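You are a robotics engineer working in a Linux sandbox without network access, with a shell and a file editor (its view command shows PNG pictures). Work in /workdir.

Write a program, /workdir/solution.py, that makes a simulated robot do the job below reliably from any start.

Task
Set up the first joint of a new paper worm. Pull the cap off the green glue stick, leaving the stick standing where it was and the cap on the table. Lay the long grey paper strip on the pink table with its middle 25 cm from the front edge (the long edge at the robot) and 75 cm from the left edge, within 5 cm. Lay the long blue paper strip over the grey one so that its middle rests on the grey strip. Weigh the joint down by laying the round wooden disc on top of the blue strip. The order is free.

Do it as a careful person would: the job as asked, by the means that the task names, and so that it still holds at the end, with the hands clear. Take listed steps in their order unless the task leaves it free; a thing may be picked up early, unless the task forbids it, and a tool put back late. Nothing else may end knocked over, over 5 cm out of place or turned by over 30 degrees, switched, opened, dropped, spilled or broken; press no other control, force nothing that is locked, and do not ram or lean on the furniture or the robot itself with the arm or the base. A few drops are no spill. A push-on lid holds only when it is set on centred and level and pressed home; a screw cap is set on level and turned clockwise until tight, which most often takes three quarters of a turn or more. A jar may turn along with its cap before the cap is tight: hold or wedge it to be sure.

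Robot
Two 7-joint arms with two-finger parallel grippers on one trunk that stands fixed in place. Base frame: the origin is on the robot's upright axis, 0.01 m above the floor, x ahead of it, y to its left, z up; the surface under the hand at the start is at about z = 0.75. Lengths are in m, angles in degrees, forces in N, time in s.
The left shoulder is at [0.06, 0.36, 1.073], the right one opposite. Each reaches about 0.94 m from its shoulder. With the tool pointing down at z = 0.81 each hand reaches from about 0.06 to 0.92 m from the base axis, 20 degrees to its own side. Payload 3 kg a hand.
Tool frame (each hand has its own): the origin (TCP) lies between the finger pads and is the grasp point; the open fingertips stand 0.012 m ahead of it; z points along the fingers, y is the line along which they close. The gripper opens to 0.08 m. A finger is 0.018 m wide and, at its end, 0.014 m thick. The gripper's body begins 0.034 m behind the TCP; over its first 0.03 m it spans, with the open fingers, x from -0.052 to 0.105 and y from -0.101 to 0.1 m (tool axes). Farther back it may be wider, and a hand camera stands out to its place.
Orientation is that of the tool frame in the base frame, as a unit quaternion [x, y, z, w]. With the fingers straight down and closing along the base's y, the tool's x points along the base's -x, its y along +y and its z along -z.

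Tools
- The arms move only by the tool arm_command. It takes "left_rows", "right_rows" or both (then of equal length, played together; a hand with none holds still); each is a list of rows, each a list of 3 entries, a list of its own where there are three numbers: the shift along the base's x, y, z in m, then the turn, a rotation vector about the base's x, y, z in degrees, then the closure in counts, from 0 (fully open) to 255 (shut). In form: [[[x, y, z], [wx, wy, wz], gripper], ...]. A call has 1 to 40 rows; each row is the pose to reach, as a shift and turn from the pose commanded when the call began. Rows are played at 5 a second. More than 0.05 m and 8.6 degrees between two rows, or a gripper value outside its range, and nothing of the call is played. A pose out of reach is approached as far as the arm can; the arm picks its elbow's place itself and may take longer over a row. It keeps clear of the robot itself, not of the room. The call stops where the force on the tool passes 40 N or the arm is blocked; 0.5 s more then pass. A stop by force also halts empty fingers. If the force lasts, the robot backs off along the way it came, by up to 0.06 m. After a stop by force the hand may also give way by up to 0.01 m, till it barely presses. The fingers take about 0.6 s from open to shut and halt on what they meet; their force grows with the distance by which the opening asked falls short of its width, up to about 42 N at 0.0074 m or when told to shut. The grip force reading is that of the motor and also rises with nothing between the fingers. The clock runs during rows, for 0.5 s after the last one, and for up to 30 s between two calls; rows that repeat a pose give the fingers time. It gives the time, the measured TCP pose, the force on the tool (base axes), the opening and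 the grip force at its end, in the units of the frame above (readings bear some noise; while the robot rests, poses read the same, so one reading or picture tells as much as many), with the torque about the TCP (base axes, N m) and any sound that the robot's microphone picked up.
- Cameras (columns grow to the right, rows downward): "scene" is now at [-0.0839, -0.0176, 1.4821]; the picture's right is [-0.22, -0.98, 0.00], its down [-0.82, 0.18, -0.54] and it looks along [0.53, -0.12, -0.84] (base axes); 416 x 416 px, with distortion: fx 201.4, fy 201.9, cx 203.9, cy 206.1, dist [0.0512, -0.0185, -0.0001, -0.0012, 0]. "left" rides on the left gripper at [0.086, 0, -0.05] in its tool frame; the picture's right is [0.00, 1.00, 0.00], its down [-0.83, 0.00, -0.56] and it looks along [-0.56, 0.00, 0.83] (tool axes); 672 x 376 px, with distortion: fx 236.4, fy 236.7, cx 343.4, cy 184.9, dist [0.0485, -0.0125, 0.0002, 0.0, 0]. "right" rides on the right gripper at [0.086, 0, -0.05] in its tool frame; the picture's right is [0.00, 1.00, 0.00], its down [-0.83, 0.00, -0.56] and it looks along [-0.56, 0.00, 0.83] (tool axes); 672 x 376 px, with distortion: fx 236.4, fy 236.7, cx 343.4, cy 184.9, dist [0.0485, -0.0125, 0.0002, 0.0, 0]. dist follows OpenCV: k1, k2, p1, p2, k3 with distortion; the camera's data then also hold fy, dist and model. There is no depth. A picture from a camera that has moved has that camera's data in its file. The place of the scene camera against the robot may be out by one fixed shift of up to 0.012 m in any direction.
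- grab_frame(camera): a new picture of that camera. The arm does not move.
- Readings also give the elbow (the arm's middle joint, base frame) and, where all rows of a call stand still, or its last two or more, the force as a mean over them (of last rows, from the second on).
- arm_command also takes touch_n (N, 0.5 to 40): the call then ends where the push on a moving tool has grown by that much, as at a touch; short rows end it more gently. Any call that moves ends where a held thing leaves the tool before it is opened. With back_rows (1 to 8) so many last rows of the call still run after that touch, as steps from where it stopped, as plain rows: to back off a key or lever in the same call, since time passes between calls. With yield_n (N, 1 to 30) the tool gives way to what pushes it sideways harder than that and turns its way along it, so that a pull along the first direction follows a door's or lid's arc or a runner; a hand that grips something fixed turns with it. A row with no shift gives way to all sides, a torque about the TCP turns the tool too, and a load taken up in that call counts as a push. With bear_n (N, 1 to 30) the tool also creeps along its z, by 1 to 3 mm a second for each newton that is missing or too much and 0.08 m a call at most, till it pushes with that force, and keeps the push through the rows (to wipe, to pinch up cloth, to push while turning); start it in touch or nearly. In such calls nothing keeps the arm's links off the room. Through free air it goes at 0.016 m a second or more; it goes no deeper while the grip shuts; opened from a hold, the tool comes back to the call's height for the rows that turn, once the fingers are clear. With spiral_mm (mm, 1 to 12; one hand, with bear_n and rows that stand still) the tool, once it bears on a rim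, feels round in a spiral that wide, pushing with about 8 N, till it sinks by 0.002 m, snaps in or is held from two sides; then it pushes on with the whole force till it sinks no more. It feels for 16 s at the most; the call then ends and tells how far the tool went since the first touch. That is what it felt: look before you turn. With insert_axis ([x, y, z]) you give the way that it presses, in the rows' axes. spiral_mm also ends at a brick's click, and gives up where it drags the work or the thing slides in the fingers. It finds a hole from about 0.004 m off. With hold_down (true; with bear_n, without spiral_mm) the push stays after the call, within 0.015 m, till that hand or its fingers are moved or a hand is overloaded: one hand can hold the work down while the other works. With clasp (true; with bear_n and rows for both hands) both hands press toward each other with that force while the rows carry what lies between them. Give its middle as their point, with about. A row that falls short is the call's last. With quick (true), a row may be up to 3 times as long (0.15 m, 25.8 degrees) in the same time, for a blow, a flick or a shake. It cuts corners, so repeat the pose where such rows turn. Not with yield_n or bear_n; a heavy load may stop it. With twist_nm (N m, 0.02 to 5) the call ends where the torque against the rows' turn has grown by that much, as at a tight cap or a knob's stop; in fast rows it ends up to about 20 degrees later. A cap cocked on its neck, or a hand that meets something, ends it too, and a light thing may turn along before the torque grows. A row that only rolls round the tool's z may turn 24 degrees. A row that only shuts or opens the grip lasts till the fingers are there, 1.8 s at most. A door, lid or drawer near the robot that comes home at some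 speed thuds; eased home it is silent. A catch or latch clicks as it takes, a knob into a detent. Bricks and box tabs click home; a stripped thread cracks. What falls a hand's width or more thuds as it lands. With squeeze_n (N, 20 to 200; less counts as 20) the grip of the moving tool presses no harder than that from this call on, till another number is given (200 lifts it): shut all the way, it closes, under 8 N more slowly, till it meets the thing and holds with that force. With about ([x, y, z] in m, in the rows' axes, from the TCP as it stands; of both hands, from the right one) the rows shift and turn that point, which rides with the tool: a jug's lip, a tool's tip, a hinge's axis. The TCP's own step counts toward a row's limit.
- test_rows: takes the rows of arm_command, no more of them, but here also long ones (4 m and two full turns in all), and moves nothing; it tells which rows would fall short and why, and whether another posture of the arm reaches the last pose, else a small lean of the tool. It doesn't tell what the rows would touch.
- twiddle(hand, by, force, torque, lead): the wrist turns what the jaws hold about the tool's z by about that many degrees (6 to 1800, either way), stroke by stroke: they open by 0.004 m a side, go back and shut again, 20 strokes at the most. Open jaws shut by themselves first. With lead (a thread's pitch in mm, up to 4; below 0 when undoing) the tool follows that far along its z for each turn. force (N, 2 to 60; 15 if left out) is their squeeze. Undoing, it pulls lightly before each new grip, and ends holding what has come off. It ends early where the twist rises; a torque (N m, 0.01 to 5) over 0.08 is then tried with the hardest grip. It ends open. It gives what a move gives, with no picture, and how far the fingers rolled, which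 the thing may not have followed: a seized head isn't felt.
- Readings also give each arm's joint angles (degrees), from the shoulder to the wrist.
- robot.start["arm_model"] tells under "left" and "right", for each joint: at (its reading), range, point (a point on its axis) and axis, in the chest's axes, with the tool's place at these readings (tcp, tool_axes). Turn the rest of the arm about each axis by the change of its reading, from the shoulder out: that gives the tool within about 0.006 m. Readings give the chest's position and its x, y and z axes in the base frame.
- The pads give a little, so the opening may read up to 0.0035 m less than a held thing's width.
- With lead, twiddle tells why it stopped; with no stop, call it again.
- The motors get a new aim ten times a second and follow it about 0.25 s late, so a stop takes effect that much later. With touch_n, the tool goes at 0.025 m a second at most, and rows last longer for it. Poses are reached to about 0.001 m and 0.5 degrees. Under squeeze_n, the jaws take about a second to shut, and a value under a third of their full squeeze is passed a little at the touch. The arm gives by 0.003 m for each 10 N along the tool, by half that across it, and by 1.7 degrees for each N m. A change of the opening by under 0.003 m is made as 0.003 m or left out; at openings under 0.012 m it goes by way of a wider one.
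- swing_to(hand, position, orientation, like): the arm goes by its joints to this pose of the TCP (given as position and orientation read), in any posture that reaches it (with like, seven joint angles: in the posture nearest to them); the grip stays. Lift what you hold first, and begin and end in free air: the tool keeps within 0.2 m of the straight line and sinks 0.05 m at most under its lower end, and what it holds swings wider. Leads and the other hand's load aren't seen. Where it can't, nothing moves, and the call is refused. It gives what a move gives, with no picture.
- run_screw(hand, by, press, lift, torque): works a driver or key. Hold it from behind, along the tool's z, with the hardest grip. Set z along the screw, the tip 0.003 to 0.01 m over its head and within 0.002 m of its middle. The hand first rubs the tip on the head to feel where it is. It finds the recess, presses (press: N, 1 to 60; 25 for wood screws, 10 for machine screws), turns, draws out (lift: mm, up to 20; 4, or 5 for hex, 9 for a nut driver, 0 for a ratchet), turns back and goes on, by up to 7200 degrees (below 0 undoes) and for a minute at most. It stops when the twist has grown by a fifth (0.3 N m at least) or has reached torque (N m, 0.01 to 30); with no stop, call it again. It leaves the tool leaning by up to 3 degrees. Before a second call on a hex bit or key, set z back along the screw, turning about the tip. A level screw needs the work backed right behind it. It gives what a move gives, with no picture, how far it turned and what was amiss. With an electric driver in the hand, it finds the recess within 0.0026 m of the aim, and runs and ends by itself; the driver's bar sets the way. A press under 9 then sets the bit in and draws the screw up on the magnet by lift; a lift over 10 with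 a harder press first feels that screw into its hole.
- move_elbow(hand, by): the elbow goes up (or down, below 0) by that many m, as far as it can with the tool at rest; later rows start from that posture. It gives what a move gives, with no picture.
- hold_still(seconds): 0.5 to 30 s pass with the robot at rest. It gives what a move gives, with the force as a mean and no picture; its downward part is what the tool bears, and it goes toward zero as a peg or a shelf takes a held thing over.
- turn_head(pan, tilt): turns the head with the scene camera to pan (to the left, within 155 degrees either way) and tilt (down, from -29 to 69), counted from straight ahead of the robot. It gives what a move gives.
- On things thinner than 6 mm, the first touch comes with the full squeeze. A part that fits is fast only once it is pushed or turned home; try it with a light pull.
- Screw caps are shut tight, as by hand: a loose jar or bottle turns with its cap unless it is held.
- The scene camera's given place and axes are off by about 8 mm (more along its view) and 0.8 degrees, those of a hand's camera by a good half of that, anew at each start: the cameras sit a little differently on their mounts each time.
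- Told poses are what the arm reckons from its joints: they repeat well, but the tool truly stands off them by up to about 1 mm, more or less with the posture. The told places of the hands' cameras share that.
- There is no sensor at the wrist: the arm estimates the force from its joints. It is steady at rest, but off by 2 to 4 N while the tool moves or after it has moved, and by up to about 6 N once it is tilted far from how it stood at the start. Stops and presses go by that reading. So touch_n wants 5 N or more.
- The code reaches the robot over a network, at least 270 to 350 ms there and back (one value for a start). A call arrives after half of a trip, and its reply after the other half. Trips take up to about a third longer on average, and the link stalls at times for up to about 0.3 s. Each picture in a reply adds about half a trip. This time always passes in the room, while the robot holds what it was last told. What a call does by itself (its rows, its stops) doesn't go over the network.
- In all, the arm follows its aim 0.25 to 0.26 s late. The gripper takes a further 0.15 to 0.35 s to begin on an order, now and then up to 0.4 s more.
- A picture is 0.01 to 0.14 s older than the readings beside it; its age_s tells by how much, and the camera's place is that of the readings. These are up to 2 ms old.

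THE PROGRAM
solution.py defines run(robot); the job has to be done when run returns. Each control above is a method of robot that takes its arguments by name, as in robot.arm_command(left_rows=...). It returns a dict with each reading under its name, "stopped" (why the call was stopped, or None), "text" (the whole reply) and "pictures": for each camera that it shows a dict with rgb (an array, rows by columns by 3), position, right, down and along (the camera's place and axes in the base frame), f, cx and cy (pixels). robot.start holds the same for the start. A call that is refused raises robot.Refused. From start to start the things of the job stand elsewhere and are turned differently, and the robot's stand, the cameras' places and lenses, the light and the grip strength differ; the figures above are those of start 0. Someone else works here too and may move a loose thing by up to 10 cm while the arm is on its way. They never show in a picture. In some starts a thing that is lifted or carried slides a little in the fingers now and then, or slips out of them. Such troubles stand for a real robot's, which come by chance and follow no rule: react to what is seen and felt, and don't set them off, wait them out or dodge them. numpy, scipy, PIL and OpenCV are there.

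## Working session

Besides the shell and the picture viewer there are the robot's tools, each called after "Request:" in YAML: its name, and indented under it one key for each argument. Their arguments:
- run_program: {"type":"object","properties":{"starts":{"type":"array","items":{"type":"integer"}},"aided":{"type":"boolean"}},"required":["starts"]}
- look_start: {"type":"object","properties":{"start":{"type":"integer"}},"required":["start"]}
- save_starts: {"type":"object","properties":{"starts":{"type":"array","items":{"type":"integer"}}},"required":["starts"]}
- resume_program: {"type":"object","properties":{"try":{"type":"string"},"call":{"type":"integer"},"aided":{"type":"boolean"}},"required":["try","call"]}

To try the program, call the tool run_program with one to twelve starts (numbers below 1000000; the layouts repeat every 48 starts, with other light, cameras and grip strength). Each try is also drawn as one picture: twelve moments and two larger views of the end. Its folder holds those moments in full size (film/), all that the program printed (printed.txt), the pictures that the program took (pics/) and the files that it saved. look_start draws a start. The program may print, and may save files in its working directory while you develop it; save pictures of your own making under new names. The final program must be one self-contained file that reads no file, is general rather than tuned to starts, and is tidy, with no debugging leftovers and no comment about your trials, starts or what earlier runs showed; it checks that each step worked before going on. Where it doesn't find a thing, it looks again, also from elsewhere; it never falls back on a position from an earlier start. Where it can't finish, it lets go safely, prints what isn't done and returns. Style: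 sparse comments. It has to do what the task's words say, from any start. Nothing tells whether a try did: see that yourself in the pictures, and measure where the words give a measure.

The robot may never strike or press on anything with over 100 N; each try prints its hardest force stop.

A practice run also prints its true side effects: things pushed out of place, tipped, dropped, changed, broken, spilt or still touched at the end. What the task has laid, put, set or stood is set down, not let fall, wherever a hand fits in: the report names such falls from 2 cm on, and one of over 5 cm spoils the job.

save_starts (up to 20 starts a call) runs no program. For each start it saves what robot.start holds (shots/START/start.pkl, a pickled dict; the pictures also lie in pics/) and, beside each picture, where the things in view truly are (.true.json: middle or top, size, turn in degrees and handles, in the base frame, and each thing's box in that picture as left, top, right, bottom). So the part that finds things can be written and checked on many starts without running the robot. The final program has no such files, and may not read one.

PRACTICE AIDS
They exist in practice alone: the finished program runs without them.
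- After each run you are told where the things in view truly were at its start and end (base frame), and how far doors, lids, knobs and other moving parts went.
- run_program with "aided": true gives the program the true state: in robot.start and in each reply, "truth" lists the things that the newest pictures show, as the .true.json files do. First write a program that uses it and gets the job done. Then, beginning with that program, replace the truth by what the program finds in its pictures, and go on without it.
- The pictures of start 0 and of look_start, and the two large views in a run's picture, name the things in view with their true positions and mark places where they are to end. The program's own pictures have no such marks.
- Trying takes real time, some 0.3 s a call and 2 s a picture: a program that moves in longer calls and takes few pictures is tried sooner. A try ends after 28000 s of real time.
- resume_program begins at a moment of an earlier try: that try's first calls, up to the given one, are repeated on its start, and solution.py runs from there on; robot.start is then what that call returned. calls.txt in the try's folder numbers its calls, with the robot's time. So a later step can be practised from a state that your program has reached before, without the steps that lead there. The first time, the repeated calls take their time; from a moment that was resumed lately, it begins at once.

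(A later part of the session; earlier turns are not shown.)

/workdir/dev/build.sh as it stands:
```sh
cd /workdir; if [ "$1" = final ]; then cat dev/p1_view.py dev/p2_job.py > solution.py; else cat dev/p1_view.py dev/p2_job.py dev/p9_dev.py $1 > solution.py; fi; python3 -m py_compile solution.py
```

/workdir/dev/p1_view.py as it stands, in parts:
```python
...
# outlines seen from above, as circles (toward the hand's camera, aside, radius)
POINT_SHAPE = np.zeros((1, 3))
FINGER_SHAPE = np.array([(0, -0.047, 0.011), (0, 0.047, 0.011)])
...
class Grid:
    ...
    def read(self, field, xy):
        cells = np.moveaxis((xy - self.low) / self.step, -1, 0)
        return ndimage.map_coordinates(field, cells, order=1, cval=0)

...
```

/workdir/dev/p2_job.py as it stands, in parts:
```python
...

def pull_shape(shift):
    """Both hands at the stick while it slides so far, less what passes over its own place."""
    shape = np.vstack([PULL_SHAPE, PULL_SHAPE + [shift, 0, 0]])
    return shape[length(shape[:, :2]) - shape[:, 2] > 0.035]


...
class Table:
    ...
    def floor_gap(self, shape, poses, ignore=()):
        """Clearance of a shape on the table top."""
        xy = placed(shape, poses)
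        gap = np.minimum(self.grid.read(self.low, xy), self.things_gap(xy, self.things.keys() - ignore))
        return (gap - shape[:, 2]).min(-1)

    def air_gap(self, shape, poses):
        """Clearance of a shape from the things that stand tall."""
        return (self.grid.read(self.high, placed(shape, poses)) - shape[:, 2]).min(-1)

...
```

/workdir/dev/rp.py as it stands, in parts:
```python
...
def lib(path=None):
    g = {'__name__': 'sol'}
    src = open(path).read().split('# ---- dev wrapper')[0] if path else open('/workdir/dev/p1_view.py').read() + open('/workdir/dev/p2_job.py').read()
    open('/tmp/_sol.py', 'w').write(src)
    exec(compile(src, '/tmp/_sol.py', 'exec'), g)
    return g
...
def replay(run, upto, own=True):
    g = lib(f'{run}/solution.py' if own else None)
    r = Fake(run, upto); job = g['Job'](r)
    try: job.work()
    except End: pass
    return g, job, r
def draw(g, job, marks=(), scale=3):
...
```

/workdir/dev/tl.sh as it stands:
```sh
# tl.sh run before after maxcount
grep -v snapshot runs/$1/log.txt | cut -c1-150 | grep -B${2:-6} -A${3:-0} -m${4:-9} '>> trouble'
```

```bash
cd /workdir && sh dev/tl.sh 020_start32 7 0 1; echo; sh dev/tl.sh 020_start128 7 0 1; echo; sh dev/tl.sh 020_start76 4 0 2; echo; grep -E "uncap|TRUE glue" runs/020_start76/log.txt | grep -v snapshot | cut -c1-170; echo; grep -E "uncap|TRUE glue" runs/020_start128/log.txt | grep -v snapshot | cut -c1-150 | head -18
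```

```text
81 173.2 weigh_down/put_aside/carry/put_down/grip r [0.5415, -0.1817, 0.7664] [1.7, 0.7, 1.1] 0.0723  
82 174.4 weigh_down/put_aside/carry/rise r [0.5419, -0.1819, 0.7781] [-0.6, -0.8, -0.2] 0.0723  
83 176.0 weigh_down/put_aside/carry/rise/go r [0.5409, -0.1822, 0.8911] [0.9, 0.4, -0.9] 0.0799  
85 179.3 weigh_down/carry/hover/park/go r [0.3294, -0.4612, 1.0308] [0.6, 0.2, -0.3] 0.0799  
86 184.6 weigh_down/carry/hover/go l [0.5418, -0.1828, 0.8913] [-1.2, -0.4, -0.8] 0.0799  
88 187.8 weigh_down/carry/pick/go l [0.5415, -0.1826, 0.7778] [-0.7, 0.2, 0.2] 0.0799  
      TRUE wooden disc [0.613, -0.144, 0.754] 0
  >> trouble: the disc is not between the fingers

81 174.2 weigh_down/put_aside/carry/put_down/grip r [0.5301, -0.195, 0.7729] [-0.4, 0.3, 1.4] 0.072  
82 175.4 weigh_down/put_aside/carry/rise r [0.5297, -0.195, 0.7852] [-0.7, 0.3, -1.2] 0.072  
83 177.8 weigh_down/put_aside/carry/rise/go r [0.5305, -0.1948, 0.8967] [-0.8, 0.4, 0.0] 0.08  
85 181.3 weigh_down/carry/hover/park/go r [0.3299, -0.4761, 1.0369] [0.2, 0.9, -0.4] 0.08  
86 186.6 weigh_down/carry/hover/go l [0.5289, -0.196, 0.8971] [0.9, 1.2, -0.3] 0.08  
88 189.3 weigh_down/carry/pick/go l [0.5296, -0.1957, 0.7834] [0.5, 1.4, -2.0] 0.08  
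      TRUE wooden disc [0.474, -0.129, 0.76] 0
  >> trouble: the disc is not between the fingers

98 203.0 weigh_down/carry/rise l [0.5152, 0.0007, 0.7877] [0.5, -0.2, 0.0] 0.0721  
99 204.7 weigh_down/carry/rise/go l [0.5141, 0.0008, 0.8999] [1.8, 0.3, 0.1] 0.0801  
100 206.6 weigh_down/carry/look/stand_back l [0.4484, 0.0679, 1.0095] [1.1, -3.5, -0.9] 0.0801  
102 210.3 uncap/park/go l [0.3289, 0.4217, 1.0391] [-0.3, -3.2, -0.3] 0.0801  
  >> trouble: no way for both hands to the glue stick
--
111 229.7 survey/tour l [0.4988, 0.06, 1.1] [0.9, -0.1, 1.2] 0.0801  
113 232.3 survey/tour l [0.5193, 0.1703, 1.1] [0.9, -2.5, 0.7] 0.0801  
115 237.2 uncap/park/go l [0.3287, 0.421, 1.0394] [0.5, -1.7, 1.4] 0.0801  
116 240.3 uncap/park/go r [0.3304, -0.6581, 1.0392] [-0.5, 0.9, -1.5] 0.0798  
  >> trouble: no way for both hands to the glue stick

      TRUE glue stick [0.653, -0.318, 0.803] 0
      TRUE glue cap [0.653, -0.318, 0.834] 0
102 210.3 uncap/park/go l [0.3289, 0.4217, 1.0391] [-0.3, -3.2, -0.3] 0.0801  
115 237.2 uncap/park/go l [0.3287, 0.421, 1.0394] [0.5, -1.7, 1.4] 0.0801  
116 240.3 uncap/park/go r [0.3304, -0.6581, 1.0392] [-0.5, 0.9, -1.5] 0.0798  
141 290.6 uncap/park/go l [0.329, 0.4202, 1.0397] [0.2, -0.7, 2.4] 0.0801  
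142 294.1 uncap/park/go r [0.3304, -0.6594, 1.0392] [-2.3, 0.1, 1.4] 0.0798  
143 None uncap/plan_pull/reaches r None None None  every row is in reach
144 None uncap/plan_pull/reaches l None None None  every row is in reach
145 299.2 uncap/go r [0.6752, -0.3769, 0.9075] [-2.7, 2.7, -0.1] 0.0598  
147 301.5 uncap/go r [0.6688, -0.3625, 0.8277] [-2.0, 1.3, -0.5] 0.0598  
149 304.6 uncap/go r [0.6529, -0.3186, 0.8077] [-1.7, 0.8, 0.3] 0.0598  
151 307.5 uncap/grip r [0.6529, -0.3188, 0.8076] [-1.9, 0.9, 0.5] 0.021  
152 310.4 uncap/go r [0.639, -0.2809, 0.8078] [-1.1, 0.4, 0.2] 0.021  
      TRUE glue stick [0.639, -0.28, 0.803] 0
      TRUE glue cap [0.639, -0.28, 0.834] 0
153 316.1 uncap/go l [0.6249, -0.2411, 0.8355] [0.5, -1.9, -1.0] 0.0598  
154 318.9 uncap/go l [0.6383, -0.2791, 0.8369] [1.7, -1.4, -0.1] 0.0598  
155 321.2 uncap/pull/grip l [0.638, -0.2792, 0.837] [0.5, -1.9, 0.5] 0.0227  
156 325.2 uncap/pull l [0.6387, -0.2792, 0.8666] [2.0, -0.9, -1.7] 0.0227  
      TRUE glue cap [0.64, -0.281, 0.863] 0
158 328.0 uncap/set_cap_down/go l [0.6132, -0.218, 0.7862] [-0.1, -0.4, 0.5] 0.0231  
      TRUE glue cap [0.614, -0.219, 0.783] 13
159 330.7 uncap/set_cap_down/feel_down l [0.6138, -0.2176, 0.7776] [1.1, 0.0, 0.5] 0.0231  
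      TRUE glue cap [0.614, -0.218, 0.774] 13
160 332.2 uncap/set_cap_down/grip l [0.6137, -0.2177, 0.7774] [1.1, 0.0, 0.0] 0.0301  
      TRUE glue cap [0.611, -0.215, 0.771] 0
161 333.9 uncap/set_cap_down/grip l [0.6137, -0.2177, 0.7774] [1.4, -0.1, 0.0] 0.05  
162 335.3 uncap/set_cap_down/rise l [0.6136, -0.2179, 0.7891] [0.8, 0.2, -2.0] 0.05  
163 337.0 uncap/set_cap_down/rise/go l [0.613, -0.2172, 0.8992] [1.0, -1.5, 0.1] 0.0801  
164 339.9 uncap/release_stick r [0.6535, -0.319, 0.808] [-1.0, 0.1, -0.2] 0.021  
      TRUE glue stick [0.653, -0.319, 0.803] 1
165 341.9 uncap/release_stick/feel_down r [0.6538, -0.3189, 0.8079] [-0.7, 0.2, 1.0] 0.021 stopped in row 5 (right hand): the force on the tool changed by as muc 
166 343.6 uncap/release_stick/grip r [0.6537, -0.3189, 0.8079] [-0.7, 0.4, -0.2] 0.0297  
167 345.3 uncap/release_stick/grip r [0.6538, -0.3189, 0.8079] [-0.6, 0.4, 0.0] 0.0598  
168 347.7 uncap/release_stick/go r [0.6705, -0.3664, 0.8278] [-1.4, 2.2, 1.2] 0.0598  
169 349.2 uncap/release_stick/go r [0.6734, -0.3754, 0.9072] [-1.0, 1.2, 0.2] 0.0598  

      TRUE glue stick [0.768, -0.131, 0.8] 0
      TRUE glue cap [0.768, -0.131, 0.831] 0
125 259.9 uncap/park/go l [0.3292, 0.6289, 1.0378] [1.0, 1.1, -0.5] 0.0798  
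126 None uncap/plan_pull/reaches r None None None  right hand would fall short: row 5 (row 5: the arm is stretched; short by 0.031 m and 0.0 degrees; 
127 None uncap/plan_pull/reaches r None None None  every row is in reach
128 None uncap/plan_pull/reaches l None None None  every row is in reach
129 265.5 uncap/go r [0.7765, -0.1914, 0.9054] [-1.8, -5.4, -4.9] 0.06  
131 267.6 uncap/go r [0.7755, -0.1767, 0.8253] [-1.0, -5.7, -3.0] 0.06  
133 270.5 uncap/go r [0.7674, -0.1319, 0.8054] [-0.9, -5.8, -5.0] 0.06  
135 273.6 uncap/grip r [0.7675, -0.1322, 0.8055] [-0.9, -5.7, -5.0] 0.0208  
136 276.4 uncap/go r [0.7605, -0.0924, 0.8055] [-0.3, -7.3, -5.1] 0.0208  
      TRUE glue stick [0.76, -0.091, 0.8] 0
      TRUE glue cap [0.76, -0.091, 0.831] 0
137 281.8 uncap/go l [0.7526, -0.0514, 0.8347] [1.4, -0.7, -0.3] 0.0597  
138 283.6 uncap/go l [0.7601, -0.0901, 0.8339] [0.9, -0.4, 0.0] 0.0597  
139 286.0 uncap/pull/grip l [0.76, -0.0902, 0.8341] [0.5, -0.8, 0.2] 0.023  
140 290.1 uncap/pull l [0.7601, -0.0907, 0.8641] [0.8, -0.1, -0.8] 0.023  
      TRUE glue cap [0.761, -0.092, 0.861] 0
```

```bash
cd /workdir && cat > /tmp/a.py <<'E'
import sys; sys.path.insert(0,'/workdir/dev')
from rp import *
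g,job,r=replay('runs/020_start76',102)
t=job.table; st=t.stick; print(st)
for yaw in (110,100,120,90,130,80,140,70):
    h=g['heading'](yaw)
    print(yaw, round(float(t.floor_gap(g['POINT_SHAPE'],(*(st+0.05*h),yaw))),3), [round(float(t.air_gap(g['pull_shape'](s),(*st,yaw))),3) for s in (0,0.04)])
sh=g['pull_shape'](0.04)
marks=[(p,c[2],(0,160,0)) for p,c in zip(g['placed'](sh,(*st,110)),sh)]
im=draw(g,job,marks,3); cv2.imwrite('v/a.png',im[100:800,600:1400])
E
python3 /tmp/a.py
```

```text
[ 0.654 -0.318]
110 0.04 [-0.009, -0.023]
100 0.041 [-0.026, -0.026]
120 0.039 [0.007, -0.021]
90 0.042 [-0.03, -0.03]
130 0.039 [0.024, -0.01]
80 0.041 [-0.019, -0.019]
140 0.039 [0.032, 0.003]
70 0.04 [-0.013, -0.013]
```

View /workdir/v/a.png

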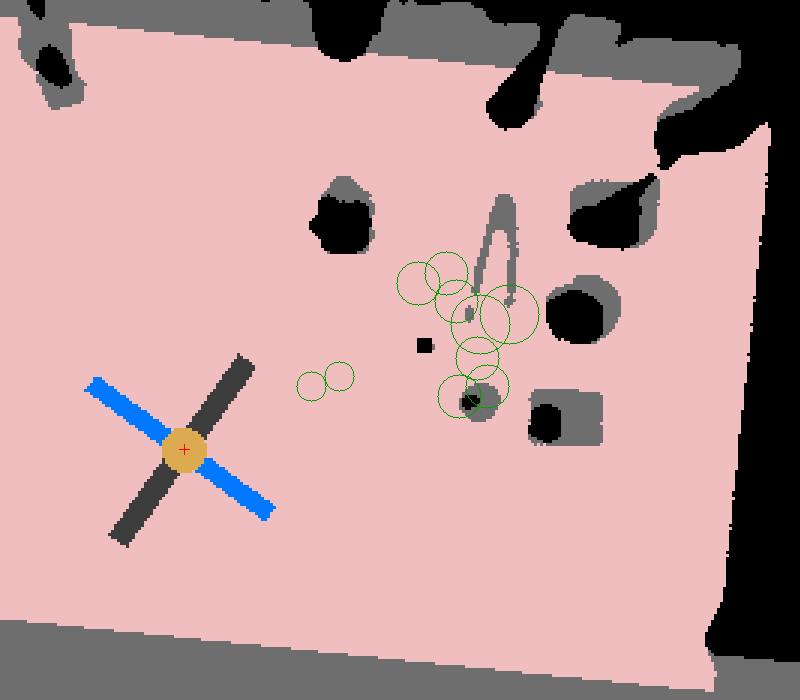

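```bash
cd /workdir && head -30 runs/018_start35/calls.txt | cut -c1-220; grep -l "passed\|40 N" runs/*/log.txt | head -20; grep -h "stopped in" runs/01[5-9]*/log.txt runs/020*/log.txt | sed 's/.*hand): //' | sort | uniq -c
```

```text
1 3.3 s arm_command
2 3.6 s grab_frame
3 5.8 s arm_command
4 6.1 s grab_frame
5 8.7 s arm_command
6 9.0 s grab_frame
7 12.3 s arm_command
8 12.7 s grab_frame
9 17.1 s arm_command
10 17.4 s grab_frame
11 19.6 s arm_command
12 19.9 s grab_frame
13 24.6 s arm_command
14 24.9 s grab_frame
15 32.3 s arm_command
16 33.9 s arm_command
17 34.2 s grab_frame
18 36.0 s arm_command
19 39.7 s arm_command
20 40.1 s grab_frame
21 47.6 s arm_command
22 49.3 s arm_command
23 49.7 s grab_frame
24 51.5 s arm_command
25 56.9 s arm_command
26 60.7 s arm_command
27 61.0 s grab_frame
28 63.4 s arm_command
29 63.7 s grab_frame
30 68.4 s arm_command
runs/011_start1/log.txt
runs/012_start0/log.txt
runs/012_start31/log.txt
runs/013_start3/log.txt
runs/013_start5/log.txt
runs/014_start10/log.txt
runs/014_start11/log.txt
runs/014_start12/log.txt
runs/014_start13/log.txt
runs/014_start7/log.txt
runs/015_start11/log.txt
runs/015_start12/log.txt
runs/015_start14/log.txt
runs/015_start15/log.txt
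runs/017_start49/log.txt
runs/017_start52/log.txt
runs/017_start75/log.txt
runs/017_start76/log.txt
runs/017_start78/log.txt
runs/019_start32/log.txt
    125 the force on the tool changed by as mu 
    209 the force on the tool changed by as muc 
     42 the force on the tool changed by as much 
      1 the force on the tool passed its limit  
      1 the held thing left the tool; the comm 
      6 the held thing left the tool; the comma 
      5 the held thing left the tool; the comman 
```

```bash
cd /workdir && grep -B2 -A2 "passed its" runs/*/log.txt | grep -v snapshot | cut -c1-200; python3 - <<'E'
import pickle,glob
for f in sorted(glob.glob('runs/01[3-9]*/log.txt')):
    if 'passed its' in open(f).read():
        try: s,calls=pickle.load(open(f.replace('log.txt','calls.pkl'),'rb'))
        except Exception as e: print(f,e); continue
        for n,k,o in calls:
            if 'passed its' in (o.get('stopped') or ''): print(f,o['text'][:700])
E
```

```text
runs/011_start1/log.txt-9 17.3 calibrate/go l [0.4215, 0.2872, 0.8202] [-0.6, -1.7, -0.7] 0.08  
runs/011_start1/log.txt:11 21.8 calibrate/feel_down l [0.4219, 0.2862, 0.7783] [-0.2, -1.1, -0.4] 0.08 stopped in row 16 (left hand): the force on the tool passed its limit  
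runs/011_start1/log.txt-12 23.2 calibrate/feel_down l [0.4219, 0.2862, 0.7781] [-0.9, -0.9, 0.3] 0.08 stopped in row 2 (left hand): the force on the tool changed by as much 
runs/011_start1/log.txt-13 24.9 calibrate/go l [0.4214, 0.2861, 0.9182] [0.7, -1.5, -0.5] 0.08  
--
runs/013_start3/log.txt-  >> trouble: the right hand did not arrive (stopped in row 7 (right hand): the held thing left the tool; the commanded pose is now the measured one)
runs/013_start3/log.txt-75 149.7 let_go/grip r [0.4156, -0.1055, 0.79] [1.1, 1.0, 1.1] 0.0104  
runs/013_start3/log.txt:76 152.1 let_go/put_down/feel_down r [0.4161, -0.1053, 0.7822] [-0.7, 3.9, 0.7] 0.0002 stopped in row 8 (right hand): the force on the tool passed its limit  
runs/013_start3/log.txt-77 153.1 let_go/put_down r [0.4159, -0.1053, 0.7821] [-1.1, 3.6, 0.6] 0.0002  
runs/013_start3/log.txt-78 154.8 let_go/put_down/grip r [0.4159, -0.1052, 0.7821] [-0.9, 3.4, 0.6] 0.0141  
--
runs/014_start7/log.txt-11 20.4 calibrate/go l [0.3617, 0.3576, 0.8005] [0.3, 0.2, 0.1] 0.08  
runs/014_start7/log.txt:12 25.9 calibrate/feel_down l [0.3621, 0.3575, 0.7679] [0.2, 1.1, 1.5] 0.08 stopped in row 24 (left hand): the force on the tool passed its limit  
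runs/014_start7/log.txt-13 27.2 calibrate/feel_down l [0.362, 0.3575, 0.7679] [0.2, 1.4, 1.7] 0.08 stopped in row 2 (left hand): the force on the tool changed by as much 
runs/014_start7/log.txt-14 29.0 calibrate/go l [0.3622, 0.358, 0.9081] [1.4, -0.5, -0.5] 0.08  
--
runs/015_start12/log.txt-9 19.7 calibrate/go l [0.4214, 0.3102, 0.7998] [0.7, 0.1, -0.7] 0.0801  
runs/015_start12/log.txt:11 25.2 calibrate/feel_table/feel_down l [0.4224, 0.3099, 0.7738] [0.7, -0.7, -1.6] 0.0801 stopped in row 20 (left hand): the force on the tool passed its limit  
runs/015_start12/log.txt-12 26.8 calibrate/feel_table/feel_down l [0.4223, 0.3095, 0.7738] [0.9, -0.5, -1.4] 0.0801 stopped in row 3 (left hand): the force on the tool changed by as much 
runs/013_start3/log.txt time_s: 152.1
left_position: [0.3292, 0.5056, 1.0442]
left_orientation: [0.0, 1.0, -0.001, 0.002]
left_contact_force: [-1.0, -1.8, 1.0]
left_ft_torque: [0.14, -0.3, 0.09]
left_opening: 0.0801
left_grasp_force: 0.1
left_joint angles: [-29.6, -44.1, 1.1, 161.9, 1.0, 62.1, -29.3]
left_elbow: [-0.0791, 0.279, 1.357]
right_position: [0.4161, -0.1053, 0.7822]
right_orientation: [-0.316, 0.949, -0.002, 0.0]
right_contact_force: [-0.7, 3.9, 0.7]
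right_ft_torque: [-0.34, -0.04, -0.09]
right_opening: 0.0002
right_grasp_force: 0.1
right_joint angles: [35.8, 19.2, -0.2, 147.6, -0.5, 13.4, -0.9]
right_elbow: [0.2081, -0.254, 1.344]
right joints allow a turn about the tool's z of: [170.0, -250.0]
chest po
runs/014_start7/log.txt time_s: 25.9
left_position: [0.3621, 0.3575, 0.7679]
left_orientation: [0.001, 1.0, 0.0, 0.0]
left_contact_force: [0.2, 1.1, 1.5]
left_ft_torque: [-0.09, -0.09, 0.39]
left_opening: 0.08
left_grasp_force: 0.1
left_joint angles: [1.1, 12.9, 1.4, 170.0, 7.2, -2.9, -4.8]
left_elbow: [0.2111, 0.3551, 1.3631]
right_position: [0.5802, -0.4202, 1.0501]
right_orientation: [0.519, 0.744, 0.241, -0.345]
right_contact_force: [0.1, -0.1, 0.0]
right_ft_torque: [-0.16, 0.02, -0.01]
right_opening: 0.08
right_grasp_force: 0.1
right_joint angles: [-8.6, 16.3, -13.2, 103.8, 38.2, 98.0, 39.4]
right_elbow: [0.2211, -0.4029, 1.3539]
left joints allow a turn about the tool's z of: [260.0, -170.0]
chest position: [
runs/015_start12/log.txt time_s: 25.2
left_position: [0.4224, 0.3099, 0.7738]
left_orientation: [0.001, 1.0, 0.0, -0.001]
left_contact_force: [0.7, -0.7, -1.6]
left_ft_torque: [0.01, 0.12, 0.08]
left_opening: 0.0801
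left_grasp_force: 0.1
left_joint angles: [11.0, 15.3, -1.7, 159.8, 5.6, 5.1, 3.6]
left_elbow: [0.2199, 0.3319, 1.3561]
right_position: [0.58, -0.42, 1.0503]
right_orientation: [0.521, 0.743, 0.24, -0.346]
right_contact_force: [1.2, -1.1, 0.4]
right_ft_torque: [0.04, 0.0, 0.04]
right_opening: 0.0801
right_grasp_force: 0.1
right_joint angles: [-10.6, 16.1, -11.0, 103.9, 37.8, 97.7, 40.0]
right_elbow: [0.22, -0.406, 1.354]
left joints allow a turn about the tool's z of: [270.0, -160.0]
chest position: [-0.0
```

```bash
cd /workdir && sh dev/build.sh
```

```text
(no output)
```

Request:
run_program:
  starts: [35,176,96,114,124,119]
  aided: true

```text
start 35: the program ran to its end; ended at 249 s after 119 calls; force stops 0; side effects: none; picture: runs/021_start35/film.png
truly, at the start (base frame, m): glue stick middle [0.637, -0.216, 0.8], turned -94.0 degrees; paper strip middle [0.763, 0.229, 0.758], its own corners [[0.906, 0.19, 0.758], [0.63, 0.296, 0.761], [0.62, 0.268, 0.761], [0.896, 0.163, 0.758]], 100% lying open; pink craft table top [0.687, 0.101, 0.757], turned -94.0 degrees; paper strip middle [0.695, -0.045, 0.758], its own corners [[0.794, 0.067, 0.758], [0.579, -0.139, 0.758], [0.596, -0.158, 0.758], [0.811, 0.049, 0.758]], 100% lying open; wooden disc middle [0.336, 0.022, 0.76], turned -172.0 degrees; glue cap middle [0.637, -0.216, 0.831], turned -94.0 degrees; paper circle middle [0.567, -0.292, 0.757], its own corners [[0.549, -0.272, 0.757], [0.547, -0.31, 0.757], [0.585, -0.312, 0.757], [0.587, -0.274, 0.757]], 100% lying open; glue stick knob middle [0.637, -0.216, 0.763], turned to -0.0 degrees (shut 0.0, open 360.0); paper slip middle [0.55, -0.411, 0.757], its own corners [[0.512, -0.359, 0.757], [0.513, -0.464, 0.757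], [0.587, -0.463, 0.757], [0.586, -0.358, 0.757]], 100% lying open; pen cap middle [0.586, 0.464, 0.763], turned -175.0 degrees; peg's sprung half middle [0.683, 0.486, 0.768], turned to -0.0 degrees (shut 0.0, open 14.0); clothes peg middle [0.681, 0.492, 0.762], turned -74.0 degrees; mixing dish middle [0.684, -0.419, 0.768], turned -94.0 degrees; felt pen middle [0.58, 0.518, 0.763], turned -175.0 degrees
truly, at the end (base frame, m): glue stick middle [0.636, -0.216, 0.8], turned -94.0 degrees; paper strip middle [0.49, 0.11, 0.758], its own corners [[0.615, 0.029, 0.758], [0.384, 0.214, 0.759], [0.366, 0.191, 0.76], [0.597, 0.006, 0.758]], 100% lying open; pink craft table top [0.687, 0.101, 0.757], turned -94.0 degrees; paper strip middle [0.491, 0.109, 0.758], its own corners [[0.575, 0.233, 0.758], [0.388, 0.001, 0.758], [0.408, -0.015, 0.758], [0.594, 0.217, 0.758]], 100% lying open; wooden disc middle [0.489, 0.111, 0.761], turned 175.0 degrees; paper slip middle [0.55, -0.411, 0.757], its own corners [[0.512, -0.359, 0.757], [0.513, -0.464, 0.757], [0.587, -0.463, 0.757], [0.586, -0.358, 0.757]], 100% lying open; mixing dish middle [0.684, -0.419, 0.768], turned -94.0 degrees; paper circle middle [0.567, -0.292, 0.757], its own corners [[0.549, -0.272, 0.757], [0.547, -0.31, 0.757], [0.585, -0.312, 0.757], [0.587, -0.274, 0.757]], 100% lying open; glue middle [0.636, -0.216, 0.803], slid to 0.0 (shut 0.0, open 0.004); paint brush middle [0.756, -0.328, 0.761], turned 0.0 degrees; glue stick knob middle [0.636, -0.216, 0.763], turned to 0.0 degrees (shut 0.0, open 360.0); paint brush middle [0.763, -0.29, 0.761], turned -12.0 degrees; googly eye middle [0.809, -0.445, 0.762], turned 46.0 degrees; googly eye middle [0.811, -0.483, 0.762], turned 116.0 degrees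; small tray middle [0.822, -0.458, 0.764], turned -94.0 degrees; googly eye middle [0.838, -0.431, 0.762], turned -94.0 degrees
truly, parts that move: glue stick knob turns from 0 (shut) to 360 (open) degrees: -0 at the start, -0 to -0 on the way, 0 at the end; peg's sprung half turns from 0 (shut) to 14 (open) degrees: -0 at the start, -0 to -0 on the way, -0 at the end; peg's sprung half turns from 0 (shut) to 14 (open) degrees: -0 at the start, -0 to -0 on the way, -0 at the end; peg's sprung half turns from 0 (shut) to 14 (open) degrees: -0 at the start, -0 to -0 on the way, -0 at the end; stapler head turns from 4 (shut) to 0 (open) degrees: 4 at the start, 4 to 4 on the way, 4 at the end; glue slides from 0 (shut) to 4 (open) mm: -0 at the start, -0 to -0 on the way, 0 at the end
done

start 176: the program ran to its end; ended at 716 s after 360 calls; force stops 0; side effects: none; picture: runs/021_start176/film.png
truly, at the start (base frame, m): glue stick middle [0.768, -0.131, 0.811], turned -95.0 degrees; paper strip middle [0.908, 0.31, 0.769], its own corners [[1.05, 0.266, 0.769], [0.777, 0.382, 0.772], [0.767, 0.354, 0.772], [1.039, 0.239, 0.769]], 100% lying open; pink craft table top [0.828, 0.185, 0.768], turned -95.0 degrees; paper strip middle [0.831, 0.038, 0.769], its own corners [[0.934, 0.147, 0.769], [0.713, -0.052, 0.769], [0.729, -0.071, 0.769], [0.951, 0.128, 0.769]], 100% lying open; wooden disc middle [0.59, -0.244, 0.771], turned -26.0 degrees; paper slip middle [0.674, -0.323, 0.768], its own corners [[0.639, -0.27, 0.768], [0.636, -0.375, 0.768], [0.71, -0.376, 0.768], [0.713, -0.271, 0.768]], 100% lying open; paper circle middle [0.696, -0.205, 0.768], its own corners [[0.678, -0.184, 0.768], [0.675, -0.222, 0.768], [0.713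, -0.225, 0.768], [0.716, -0.187, 0.768]], 100% lying open; glue cap middle [0.768, -0.131, 0.842], turned -95.0 degrees; mixing dish middle [0.809, -0.336, 0.779], turned -95.0 degrees; glue stick knob middle [0.768, -0.131, 0.774], turned to -0.0 degrees (shut 0.0, open 360.0); paint brush middle [0.883, -0.246, 0.772], turned -1.0 degrees; paint brush middle [0.892, -0.209, 0.772], turned -13.0 degrees; googly eye middle [0.932, -0.366, 0.773], turned 45.0 degrees; googly eye middle [0.933, -0.404, 0.773], turned 115.0 degrees; small tray middle [0.945, -0.379, 0.775], turned -95.0 degrees; googly eye middle [0.962, -0.352, 0.773], turned -95.0 degrees
truly, at the end (base frame, m): glue stick middle [0.768, -0.131, 0.811], turned -96.0 degrees; paper strip middle [0.532, 0.348, 0.769], its own corners [[0.635, 0.241, 0.769], [0.453, 0.474, 0.771], [0.43, 0.455, 0.77], [0.612, 0.222, 0.769]], 100% lying open; pink craft table top [0.828, 0.185, 0.768], turned -95.0 degrees; paper strip middle [0.633, 0.224, 0.769], its own corners [[0.755, 0.311, 0.769], [0.5, 0.157, 0.769], [0.512, 0.135, 0.769], [0.767, 0.289, 0.769]], 100% lying open; wooden disc middle [0.59, -0.244, 0.771], turned -26.0 degrees; paper slip middle [0.674, -0.323, 0.768], its own corners [[0.639, -0.27, 0.768], [0.636, -0.375, 0.768], [0.71, -0.376, 0.768], [0.713, -0.271, 0.768]], 100% lying open; mixing dish middle [0.809, -0.336, 0.779], turned -95.0 degrees; paper circle middle [0.696, -0.205, 0.768], its own corners [[0.678, -0.184, 0.768], [0.675, -0.222, 0.768], [0.713, -0.225, 0.768], [0.716, -0.187, 0.768]], 100% lying open; glue middle [0.768, -0.131, 0.814], slid to 0.0 (shut 0.0, open 0.004); glue stick knob middle [0.768, -0.131, 0.774], turned to 0.0 degrees (shut 0.0, open 360.0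); paint brush middle [0.883, -0.246, 0.772], turned -1.0 degrees; googly eye middle [0.932, -0.366, 0.773], turned 45.0 degrees; googly eye middle [0.933, -0.404, 0.773], turned 115.0 degrees; paint brush middle [0.892, -0.209, 0.772], turned -13.0 degrees; small tray middle [0.945, -0.379, 0.775], turned -95.0 degrees
truly, parts that move: glue stick knob turns from 0 (shut) to 360 (open) degrees: -0 at the start, -0 to -0 on the way, 0 at the end; peg's sprung half turns from 0 (shut) to 14 (open) degrees: -0 at the start, -0 to -0 on the way, -0 at the end; peg's sprung half turns from 0 (shut) to 14 (open) degrees: -0 at the start, -0 to -0 on the way, -0 at the end; peg's sprung half turns from 0 (shut) to 14 (open) degrees: -0 at the start, -0 to -0 on the way, -0 at the end; stapler head turns from 4 (shut) to 0 (open) degrees: 4 at the start, 4 to 4 on the way, 4 at the end; staple magazine turns from 0 (shut) to 7 (open) degrees: 7 at the start, 7 to 7 on the way, 7 at the end; glue slides from 0 (shut) to 4 (open) mm: -0 at the start, -0 to -0 on the way, 0 at the end
trouble: lost sight of: grey
trouble: no room to cross the strips
trouble: no room to cross the strips
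trouble: no room to cross the strips
trouble: no room to cross the strips
trouble: no room to cross the strips
trouble: no room to cross the strips
trouble: no room to cross the strips
trouble: no room to cross the strips
not done: the grey strip is in its place; the blue strip's middle is on the grey one; the disc is on the joint

start 96: the program ran to its end; ended at 254 s after 125 calls; force stops 0; side effects: none; picture: runs/021_start96/film.png
truly, at the start (base frame, m): glue stick middle [0.71, -0.187, 0.801], turned -94.0 degrees; paper strip middle [0.84, 0.257, 0.759], its own corners [[0.983, 0.217, 0.759], [0.708, 0.326, 0.762], [0.698, 0.298, 0.761], [0.973, 0.189, 0.759]], 100% lying open; pink craft table top [0.763, 0.13, 0.758], turned -94.0 degrees; paper strip middle [0.77, -0.016, 0.758], its own corners [[0.87, 0.095, 0.759], [0.653, -0.109, 0.759], [0.67, -0.128, 0.759], [0.887, 0.076, 0.759]], 100% lying open; wooden disc middle [0.364, -0.236, 0.761], turned 67.0 degrees; glue cap middle [0.71, -0.187, 0.832], turned -94.0 degrees; paper slip middle [0.621, -0.381, 0.758], its own corners [[0.584, -0.328, 0.758], [0.584, -0.433, 0.758], [0.658, -0.433, 0.758], [0.658, -0.328, 0.758]], 100% lying open; paper circle middle [0.639, -0.262, 0.758], its own corners [[0.622, -0.242, 0.758], [0.619, -0.279, 0.758], [0.657, -0.282, 0.758], [0.66, -0.244, 0.758]], 100% lying open; mixing dish middle [0.755, -0.391, 0.769], turned -94.0 degrees; glue stick knob middle [0.71, -0.187, 0.764], turned to -0.0 degrees (shut 0.0, open 360.0); paint brush middle [0.828, -0.299, 0.762], turned 0.0 degrees; pen cap middle [0.666, 0.494, 0.764], turned -175.0 degrees; paint brush middle [0.836, -0.262, 0.762], turned -12.0 degrees
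truly, at the end (base frame, m): glue stick middle [0.71, -0.187, 0.801], turned -94.0 degrees; paper strip middle [0.563, 0.139, 0.758], its own corners [[0.686, 0.057, 0.759], [0.459, 0.246, 0.76], [0.441, 0.222, 0.76], [0.668, 0.034, 0.759]], 100% lying open; pink craft table top [0.763, 0.13, 0.758], turned -94.0 degrees; paper strip middle [0.565, 0.138, 0.758], its own corners [[0.651, 0.261, 0.759], [0.46, 0.032, 0.758], [0.479, 0.015, 0.759], [0.67, 0.245, 0.759]], 100% lying open; wooden disc middle [0.565, 0.14, 0.761], turned 66.0 degrees; paper slip middle [0.621, -0.381, 0.758], its own corners [[0.584, -0.328, 0.758], [0.584, -0.433, 0.758], [0.658, -0.433, 0.758], [0.658, -0.328, 0.758]], 100% lying open; mixing dish middle [0.755, -0.391, 0.769], turned -94.0 degrees; paper circle middle [0.639, -0.262, 0.758], its own corners [[0.622, -0.242, 0.758], [0.619, -0.279, 0.758], [0.657, -0.282, 0.758], [0.66, -0.244, 0.758]], 100% lying open; glue middle [0.71, -0.187, 0.804], slid to -0.0 (shut 0.0, open 0.004); glue stick knob middle [0.71, -0.187, 0.764], turned to 0.0 degrees (shut 0.0, open 360.0); paint brush middle [0.828, -0.299, 0.762], turned 0.0 degrees; googly eye middle [0.88, -0.418, 0.763], turned 46.0 degrees; googly eye middle [0.881, -0.456, 0.763], turned 116.0 degrees; paint brush middle [0.836, -0.262, 0.762], turned -12.0 degrees; small tray middle [0.893, -0.431, 0.765], turned -94.0 degrees; glue cap middle [0.686, -0.105, 0.769], turned -96.0 degrees
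truly, parts that move: glue stick knob turns from 0 (shut) to 360 (open) degrees: -0 at the start, -0 to -0 on the way, 0 at the end; peg's sprung half turns from 0 (shut) to 14 (open) degrees: -0 at the start, -0 to -0 on the way, -0 at the end; peg's sprung half turns from 0 (shut) to 14 (open) degrees: -0 at the start, -0 to -0 on the way, -0 at the end; peg's sprung half turns from 0 (shut) to 14 (open) degrees: -0 at the start, -0 to -0 on the way, -0 at the end; glue slides from 0 (shut) to 4 (open) mm: -0 at the start, -0 to -0 on the way, -0 at the end
done

start 114: the program ran to its end; ended at 256 s after 125 calls; force stops 0; side effects: none; picture: runs/021_start114/film.png
truly, at the start (base frame, m): glue stick middle [0.682, -0.134, 0.799], turned -95.0 degrees; paper strip middle [0.821, 0.307, 0.757], its own corners [[0.963, 0.265, 0.757], [0.69, 0.379, 0.76], [0.679, 0.351, 0.76], [0.952, 0.237, 0.757]], 100% lying open; pink craft table top [0.741, 0.182, 0.756], turned -95.0 degrees; paper strip middle [0.745, 0.036, 0.757], its own corners [[0.848, 0.145, 0.757], [0.627, -0.055, 0.757], [0.643, -0.074, 0.757], [0.864, 0.126, 0.757]], 100% lying open; wooden disc middle [0.521, -0.208, 0.759], turned -172.0 degrees; glue cap middle [0.682, -0.134, 0.83], turned -95.0 degrees; paper slip middle [0.589, -0.326, 0.756], its own corners [[0.553, -0.273, 0.756], [0.551, -0.378, 0.756], [0.625, -0.38, 0.756], [0.627, -0.275, 0.756]], 100% lying open; paper circle middle [0.61, -0.208, 0.756], its own corners [[0.593, -0.187, 0.756], [0.589, -0.225, 0.756], [0.627, -0.228, 0.756], [0.631, -0.19, 0.756]], 100% lying open; mixing dish middle [0.724, -0.339, 0.767], turned -95.0 degrees; glue stick knob middle [0.682, -0.134, 0.762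], turned to -0.0 degrees (shut 0.0, open 360.0); paint brush middle [0.798, -0.249, 0.76], turned -1.0 degrees; paint brush middle [0.806, -0.211, 0.76], turned -13.0 degrees; googly eye middle [0.848, -0.368, 0.762], turned 45.0 degrees; googly eye middle [0.848, -0.406, 0.762], turned 115.0 degrees; small tray middle [0.86, -0.381, 0.763], turned -95.0 degrees; googly eye middle [0.877, -0.354, 0.762], turned -95.0 degrees
truly, at the end (base frame, m): glue stick middle [0.681, -0.134, 0.799], turned -95.0 degrees; paper strip middle [0.542, 0.193, 0.757], its own corners [[0.672, 0.122, 0.757], [0.429, 0.29, 0.759], [0.413, 0.265, 0.759], [0.656, 0.098, 0.757]], 100% lying open; pink craft table top [0.741, 0.182, 0.756], turned -95.0 degrees; paper strip middle [0.543, 0.193, 0.757], its own corners [[0.617, 0.323, 0.757], [0.448, 0.077, 0.757], [0.469, 0.062, 0.757], [0.637, 0.308, 0.757]], 100% lying open; wooden disc middle [0.543, 0.196, 0.76], turned 165.0 degrees; paper slip middle [0.589, -0.326, 0.756], its own corners [[0.553, -0.273, 0.756], [0.551, -0.378, 0.756], [0.625, -0.38, 0.756], [0.627, -0.275, 0.756]], 100% lying open; mixing dish middle [0.724, -0.339, 0.767], turned -95.0 degrees; paper circle middle [0.61, -0.208, 0.756], its own corners [[0.593, -0.187, 0.756], [0.589, -0.225, 0.756], [0.627, -0.228, 0.756], [0.631, -0.19, 0.756]], 100% lying open; glue middle [0.681, -0.134, 0.803], slid to -0.0 (shut 0.0, open 0.004); googly eye middle [0.848, -0.406, 0.762], turned 115.0 degrees; googly eye middle [0.848, -0.368, 0.762], turned 45.0 degrees; small tray middle [0.86, -0.381, 0.763], turned -95.0 degrees; paint brush middle [0.798, -0.249, 0.76], turned -1.0 degrees; googly eye middle [0.876, -0.385, 0.762], turned -25.0 degrees; glue stick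 knob middle [0.681, -0.134, 0.762], turned to 0.0 degrees (shut 0.0, open 360.0); googly eye middle [0.877, -0.354, 0.762], turned -95.0 degrees
truly, parts that move: glue stick knob turns from 0 (shut) to 360 (open) degrees: -0 at the start, -0 to -0 on the way, 0 at the end; peg's sprung half turns from 0 (shut) to 14 (open) degrees: -0 at the start, -0 to -0 on the way, -0 at the end; stapler head turns from 4 (shut) to 0 (open) degrees: 4 at the start, 4 to 4 on the way, 4 at the end; peg's sprung half turns from 0 (shut) to 14 (open) degrees: -0 at the start, -0 to -0 on the way, -0 at the end; staple magazine turns from 0 (shut) to 7 (open) degrees: 7 at the start, 7 to 7 on the way, 7 at the end; peg's sprung half turns from 0 (shut) to 14 (open) degrees: -0 at the start, -0 to -0 on the way, -0 at the end; glue slides from 0 (shut) to 4 (open) mm: -0 at the start, -0 to -0 on the way, -0 at the end
done

start 124: the program ran to its end; ended at 278 s after 141 calls; force stops 0; side effects: none; picture: runs/021_start124/film.png
truly, at the start (base frame, m): glue stick middle [0.653, -0.318, 0.797], turned -96.0 degrees; paper strip middle [0.795, 0.122, 0.755], its own corners [[0.937, 0.078, 0.755], [0.665, 0.194, 0.758], [0.654, 0.166, 0.757], [0.926, 0.051, 0.755]], 100% lying open; pink craft table top [0.715, -0.003, 0.754], turned -96.0 degrees; paper strip middle [0.717, -0.149, 0.755], its own corners [[0.821, -0.041, 0.755], [0.598, -0.239, 0.755], [0.614, -0.258, 0.755], [0.837, -0.06, 0.755]], 100% lying open; wooden disc middle [0.444, -0.035, 0.757], turned 122.0 degrees; glue cap middle [0.653, -0.318, 0.828], turned -96.0 degrees; glue stick knob middle [0.653, -0.318, 0.76], turned to -0.0 degrees (shut 0.0, open 360.0);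 paper circle middle [0.58, -0.392, 0.754], its own corners [[0.563, -0.371, 0.754], [0.56, -0.409, 0.754], [0.597, -0.412, 0.754], [0.601, -0.374, 0.754]], 100% lying open; jar cap middle [0.794, -0.228, 0.788], turned -96.0 degrees; jar cap middle [0.789, -0.197, 0.788], turned -96.0 degrees; paint brush middle [0.777, -0.397, 0.758], turned -14.0 degrees; paper slip middle [0.559, -0.51, 0.754], its own corners [[0.523, -0.456, 0.754], [0.52, -0.561, 0.754], [0.594, -0.563, 0.754], [0.597, -0.459, 0.754]], 100% lying open; paint jar middle [0.794, -0.228, 0.774], turned -96.0 degrees; paint brush middle [0.768, -0.434, 0.758], turned -2.0 degrees; jar cap middle [0.818, -0.208, 0.788], turned -96.0 degrees; mixing dish middle [0.693, -0.523, 0.765], turned -96.0 degrees
truly, at the end (base frame, m): glue stick middle [0.654, -0.318, 0.797], turned -96.0 degrees; paper strip middle [0.516, 0.003, 0.755], its own corners [[0.636, -0.083, 0.755], [0.415, 0.112, 0.756], [0.396, 0.089, 0.756], [0.618, -0.106, 0.755]], 100% lying open; pink craft table top [0.715, -0.003, 0.754], turned -96.0 degrees; paper strip middle [0.52, 0.002, 0.755], its own corners [[0.61, 0.122, 0.755], [0.413, -0.102, 0.755], [0.431, -0.119, 0.755], [0.628, 0.105, 0.755]], 100% lying open; wooden disc middle [0.517, 0.001, 0.758], turned 105.0 degrees; glue middle [0.654, -0.318, 0.8], slid to 0.0 (shut 0.0, open 0.004); paper circle middle [0.58, -0.392, 0.754], its own corners [[0.563, -0.371, 0.754], [0.56, -0.409, 0.754], [0.597, -0.412, 0.754], [0.601, -0.374, 0.754]], 100% lying open; paper slip middle [0.559, -0.51, 0.754], its own corners [[0.523, -0.456, 0.754], [0.52, -0.561, 0.754], [0.594, -0.563, 0.754], [0.597, -0.459, 0.754]], 100% lying open; glue stick knob middle [0.654, -0.318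, 0.76], turned to 0.0 degrees (shut 0.0, open 360.0); mixing dish middle [0.693, -0.523, 0.765], turned -96.0 degrees; glue cap middle [0.599, -0.249, 0.766], turned -95.0 degrees; paint brush middle [0.768, -0.434, 0.758], turned -2.0 degrees; paint brush middle [0.777, -0.397, 0.758], turned -14.0 degrees; jar cap middle [0.794, -0.228, 0.788], turned -96.0 degrees; googly eye middle [0.817, -0.554, 0.759], turned 44.0 degrees; jar cap middle [0.789, -0.197, 0.788], turned -96.0 degrees
truly, parts that move: glue stick knob turns from 0 (shut) to 360 (open) degrees: -0 at the start, -0 to -0 on the way, 0 at the end; peg's sprung half turns from 0 (shut) to 14 (open) degrees: -0 at the start, -0 to -0 on the way, -0 at the end; stapler head turns from 4 (shut) to 0 (open) degrees: 4 at the start, 4 to 4 on the way, 4 at the end; glue slides from 0 (shut) to 4 (open) mm: 0 at the start, 0 to 0 on the way, 0 at the end
done

start 119: the program ran to its end; ended at 295 s after 148 calls; force stops 0; side effects: none; picture: runs/021_start119/film.png
truly, at the start (base frame, m): glue stick middle [0.722, -0.108, 0.798], turned -85.0 degrees; paper strip middle [0.784, 0.351, 0.756], its own corners [[0.931, 0.332, 0.756], [0.643, 0.399, 0.759], [0.637, 0.37, 0.758], [0.926, 0.304, 0.756]], 100% lying open; pink craft table top [0.727, 0.214, 0.755], turned -85.0 degrees; paper strip middle [0.756, 0.07, 0.755], its own corners [[0.838, 0.195, 0.756], [0.654, -0.039, 0.755], [0.673, -0.056, 0.755], [0.858, 0.179, 0.756]], 100% lying open; wooden disc middle [0.409, -0.245, 0.758], turned 155.0 degrees; paper circle middle [0.664, -0.192, 0.755], its own corners [[0.643, -0.175, 0.755], [0.646, -0.213, 0.755], [0.684, -0.21, 0.755], [0.681, -0.172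, 0.755]], 100% lying open; glue cap middle [0.722, -0.108, 0.829], turned -85.0 degrees; paper slip middle [0.663, -0.313, 0.755], its own corners [[0.619, -0.266, 0.755], [0.634, -0.37, 0.755], [0.707, -0.359, 0.755], [0.692, -0.256, 0.755]], 100% lying open; glue stick knob middle [0.722, -0.108, 0.761], turned to -0.0 degrees (shut 0.0, open 360.0); mixing dish middle [0.798, -0.302, 0.766], turned -85.0 degrees; paint brush middle [0.858, -0.163, 0.758], turned -4.0 degrees; paint brush middle [0.856, -0.201, 0.758], turned 9.0 degrees
truly, at the end (base frame, m): glue stick middle [0.721, -0.108, 0.798], turned -86.0 degrees; paper strip middle [0.53, 0.185, 0.755], its own corners [[0.67, 0.136, 0.756], [0.403, 0.263, 0.757], [0.391, 0.235, 0.757], [0.658, 0.109, 0.756]], 100% lying open; pink craft table top [0.727, 0.214, 0.755], turned -85.0 degrees; paper strip middle [0.531, 0.186, 0.755], its own corners [[0.586, 0.325, 0.756], [0.455, 0.058, 0.755], [0.477, 0.046, 0.756], [0.608, 0.314, 0.756]], 100% lying open; wooden disc middle [0.531, 0.186, 0.758], turned 171.0 degrees; paper slip middle [0.663, -0.313, 0.755], its own corners [[0.619, -0.266, 0.755], [0.634, -0.37, 0.755], [0.707, -0.359, 0.755], [0.692, -0.256, 0.755]], 100% lying open
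truly, parts that move: glue stick knob turns from 0 (shut) to 360 (open) degrees: -0 at the start, -0 to -0 on the way, 0 at the end; peg's sprung half turns from 0 (shut) to 14 (open) degrees: -0 at the start, -0 to -0 on the way, -0 at the end; peg's sprung half turns from 0 (shut) to 14 (open) degrees: -0 at the start, -0 to -0 on the way, -0 at the end; peg's sprung half turns from 0 (shut) to 14 (open) degrees: -0 at the start, -0 to -0 on the way, -0 at the end; stapler head turns from 4 (shut) to 0 (open) degrees: 4 at the start, 4 to 4 on the way, 4 at the end; glue slides from 0 (shut) to 4 (open) mm: -0 at the start, -0 to -0 on the way, 0 at the end
the disc slipped out
done
```

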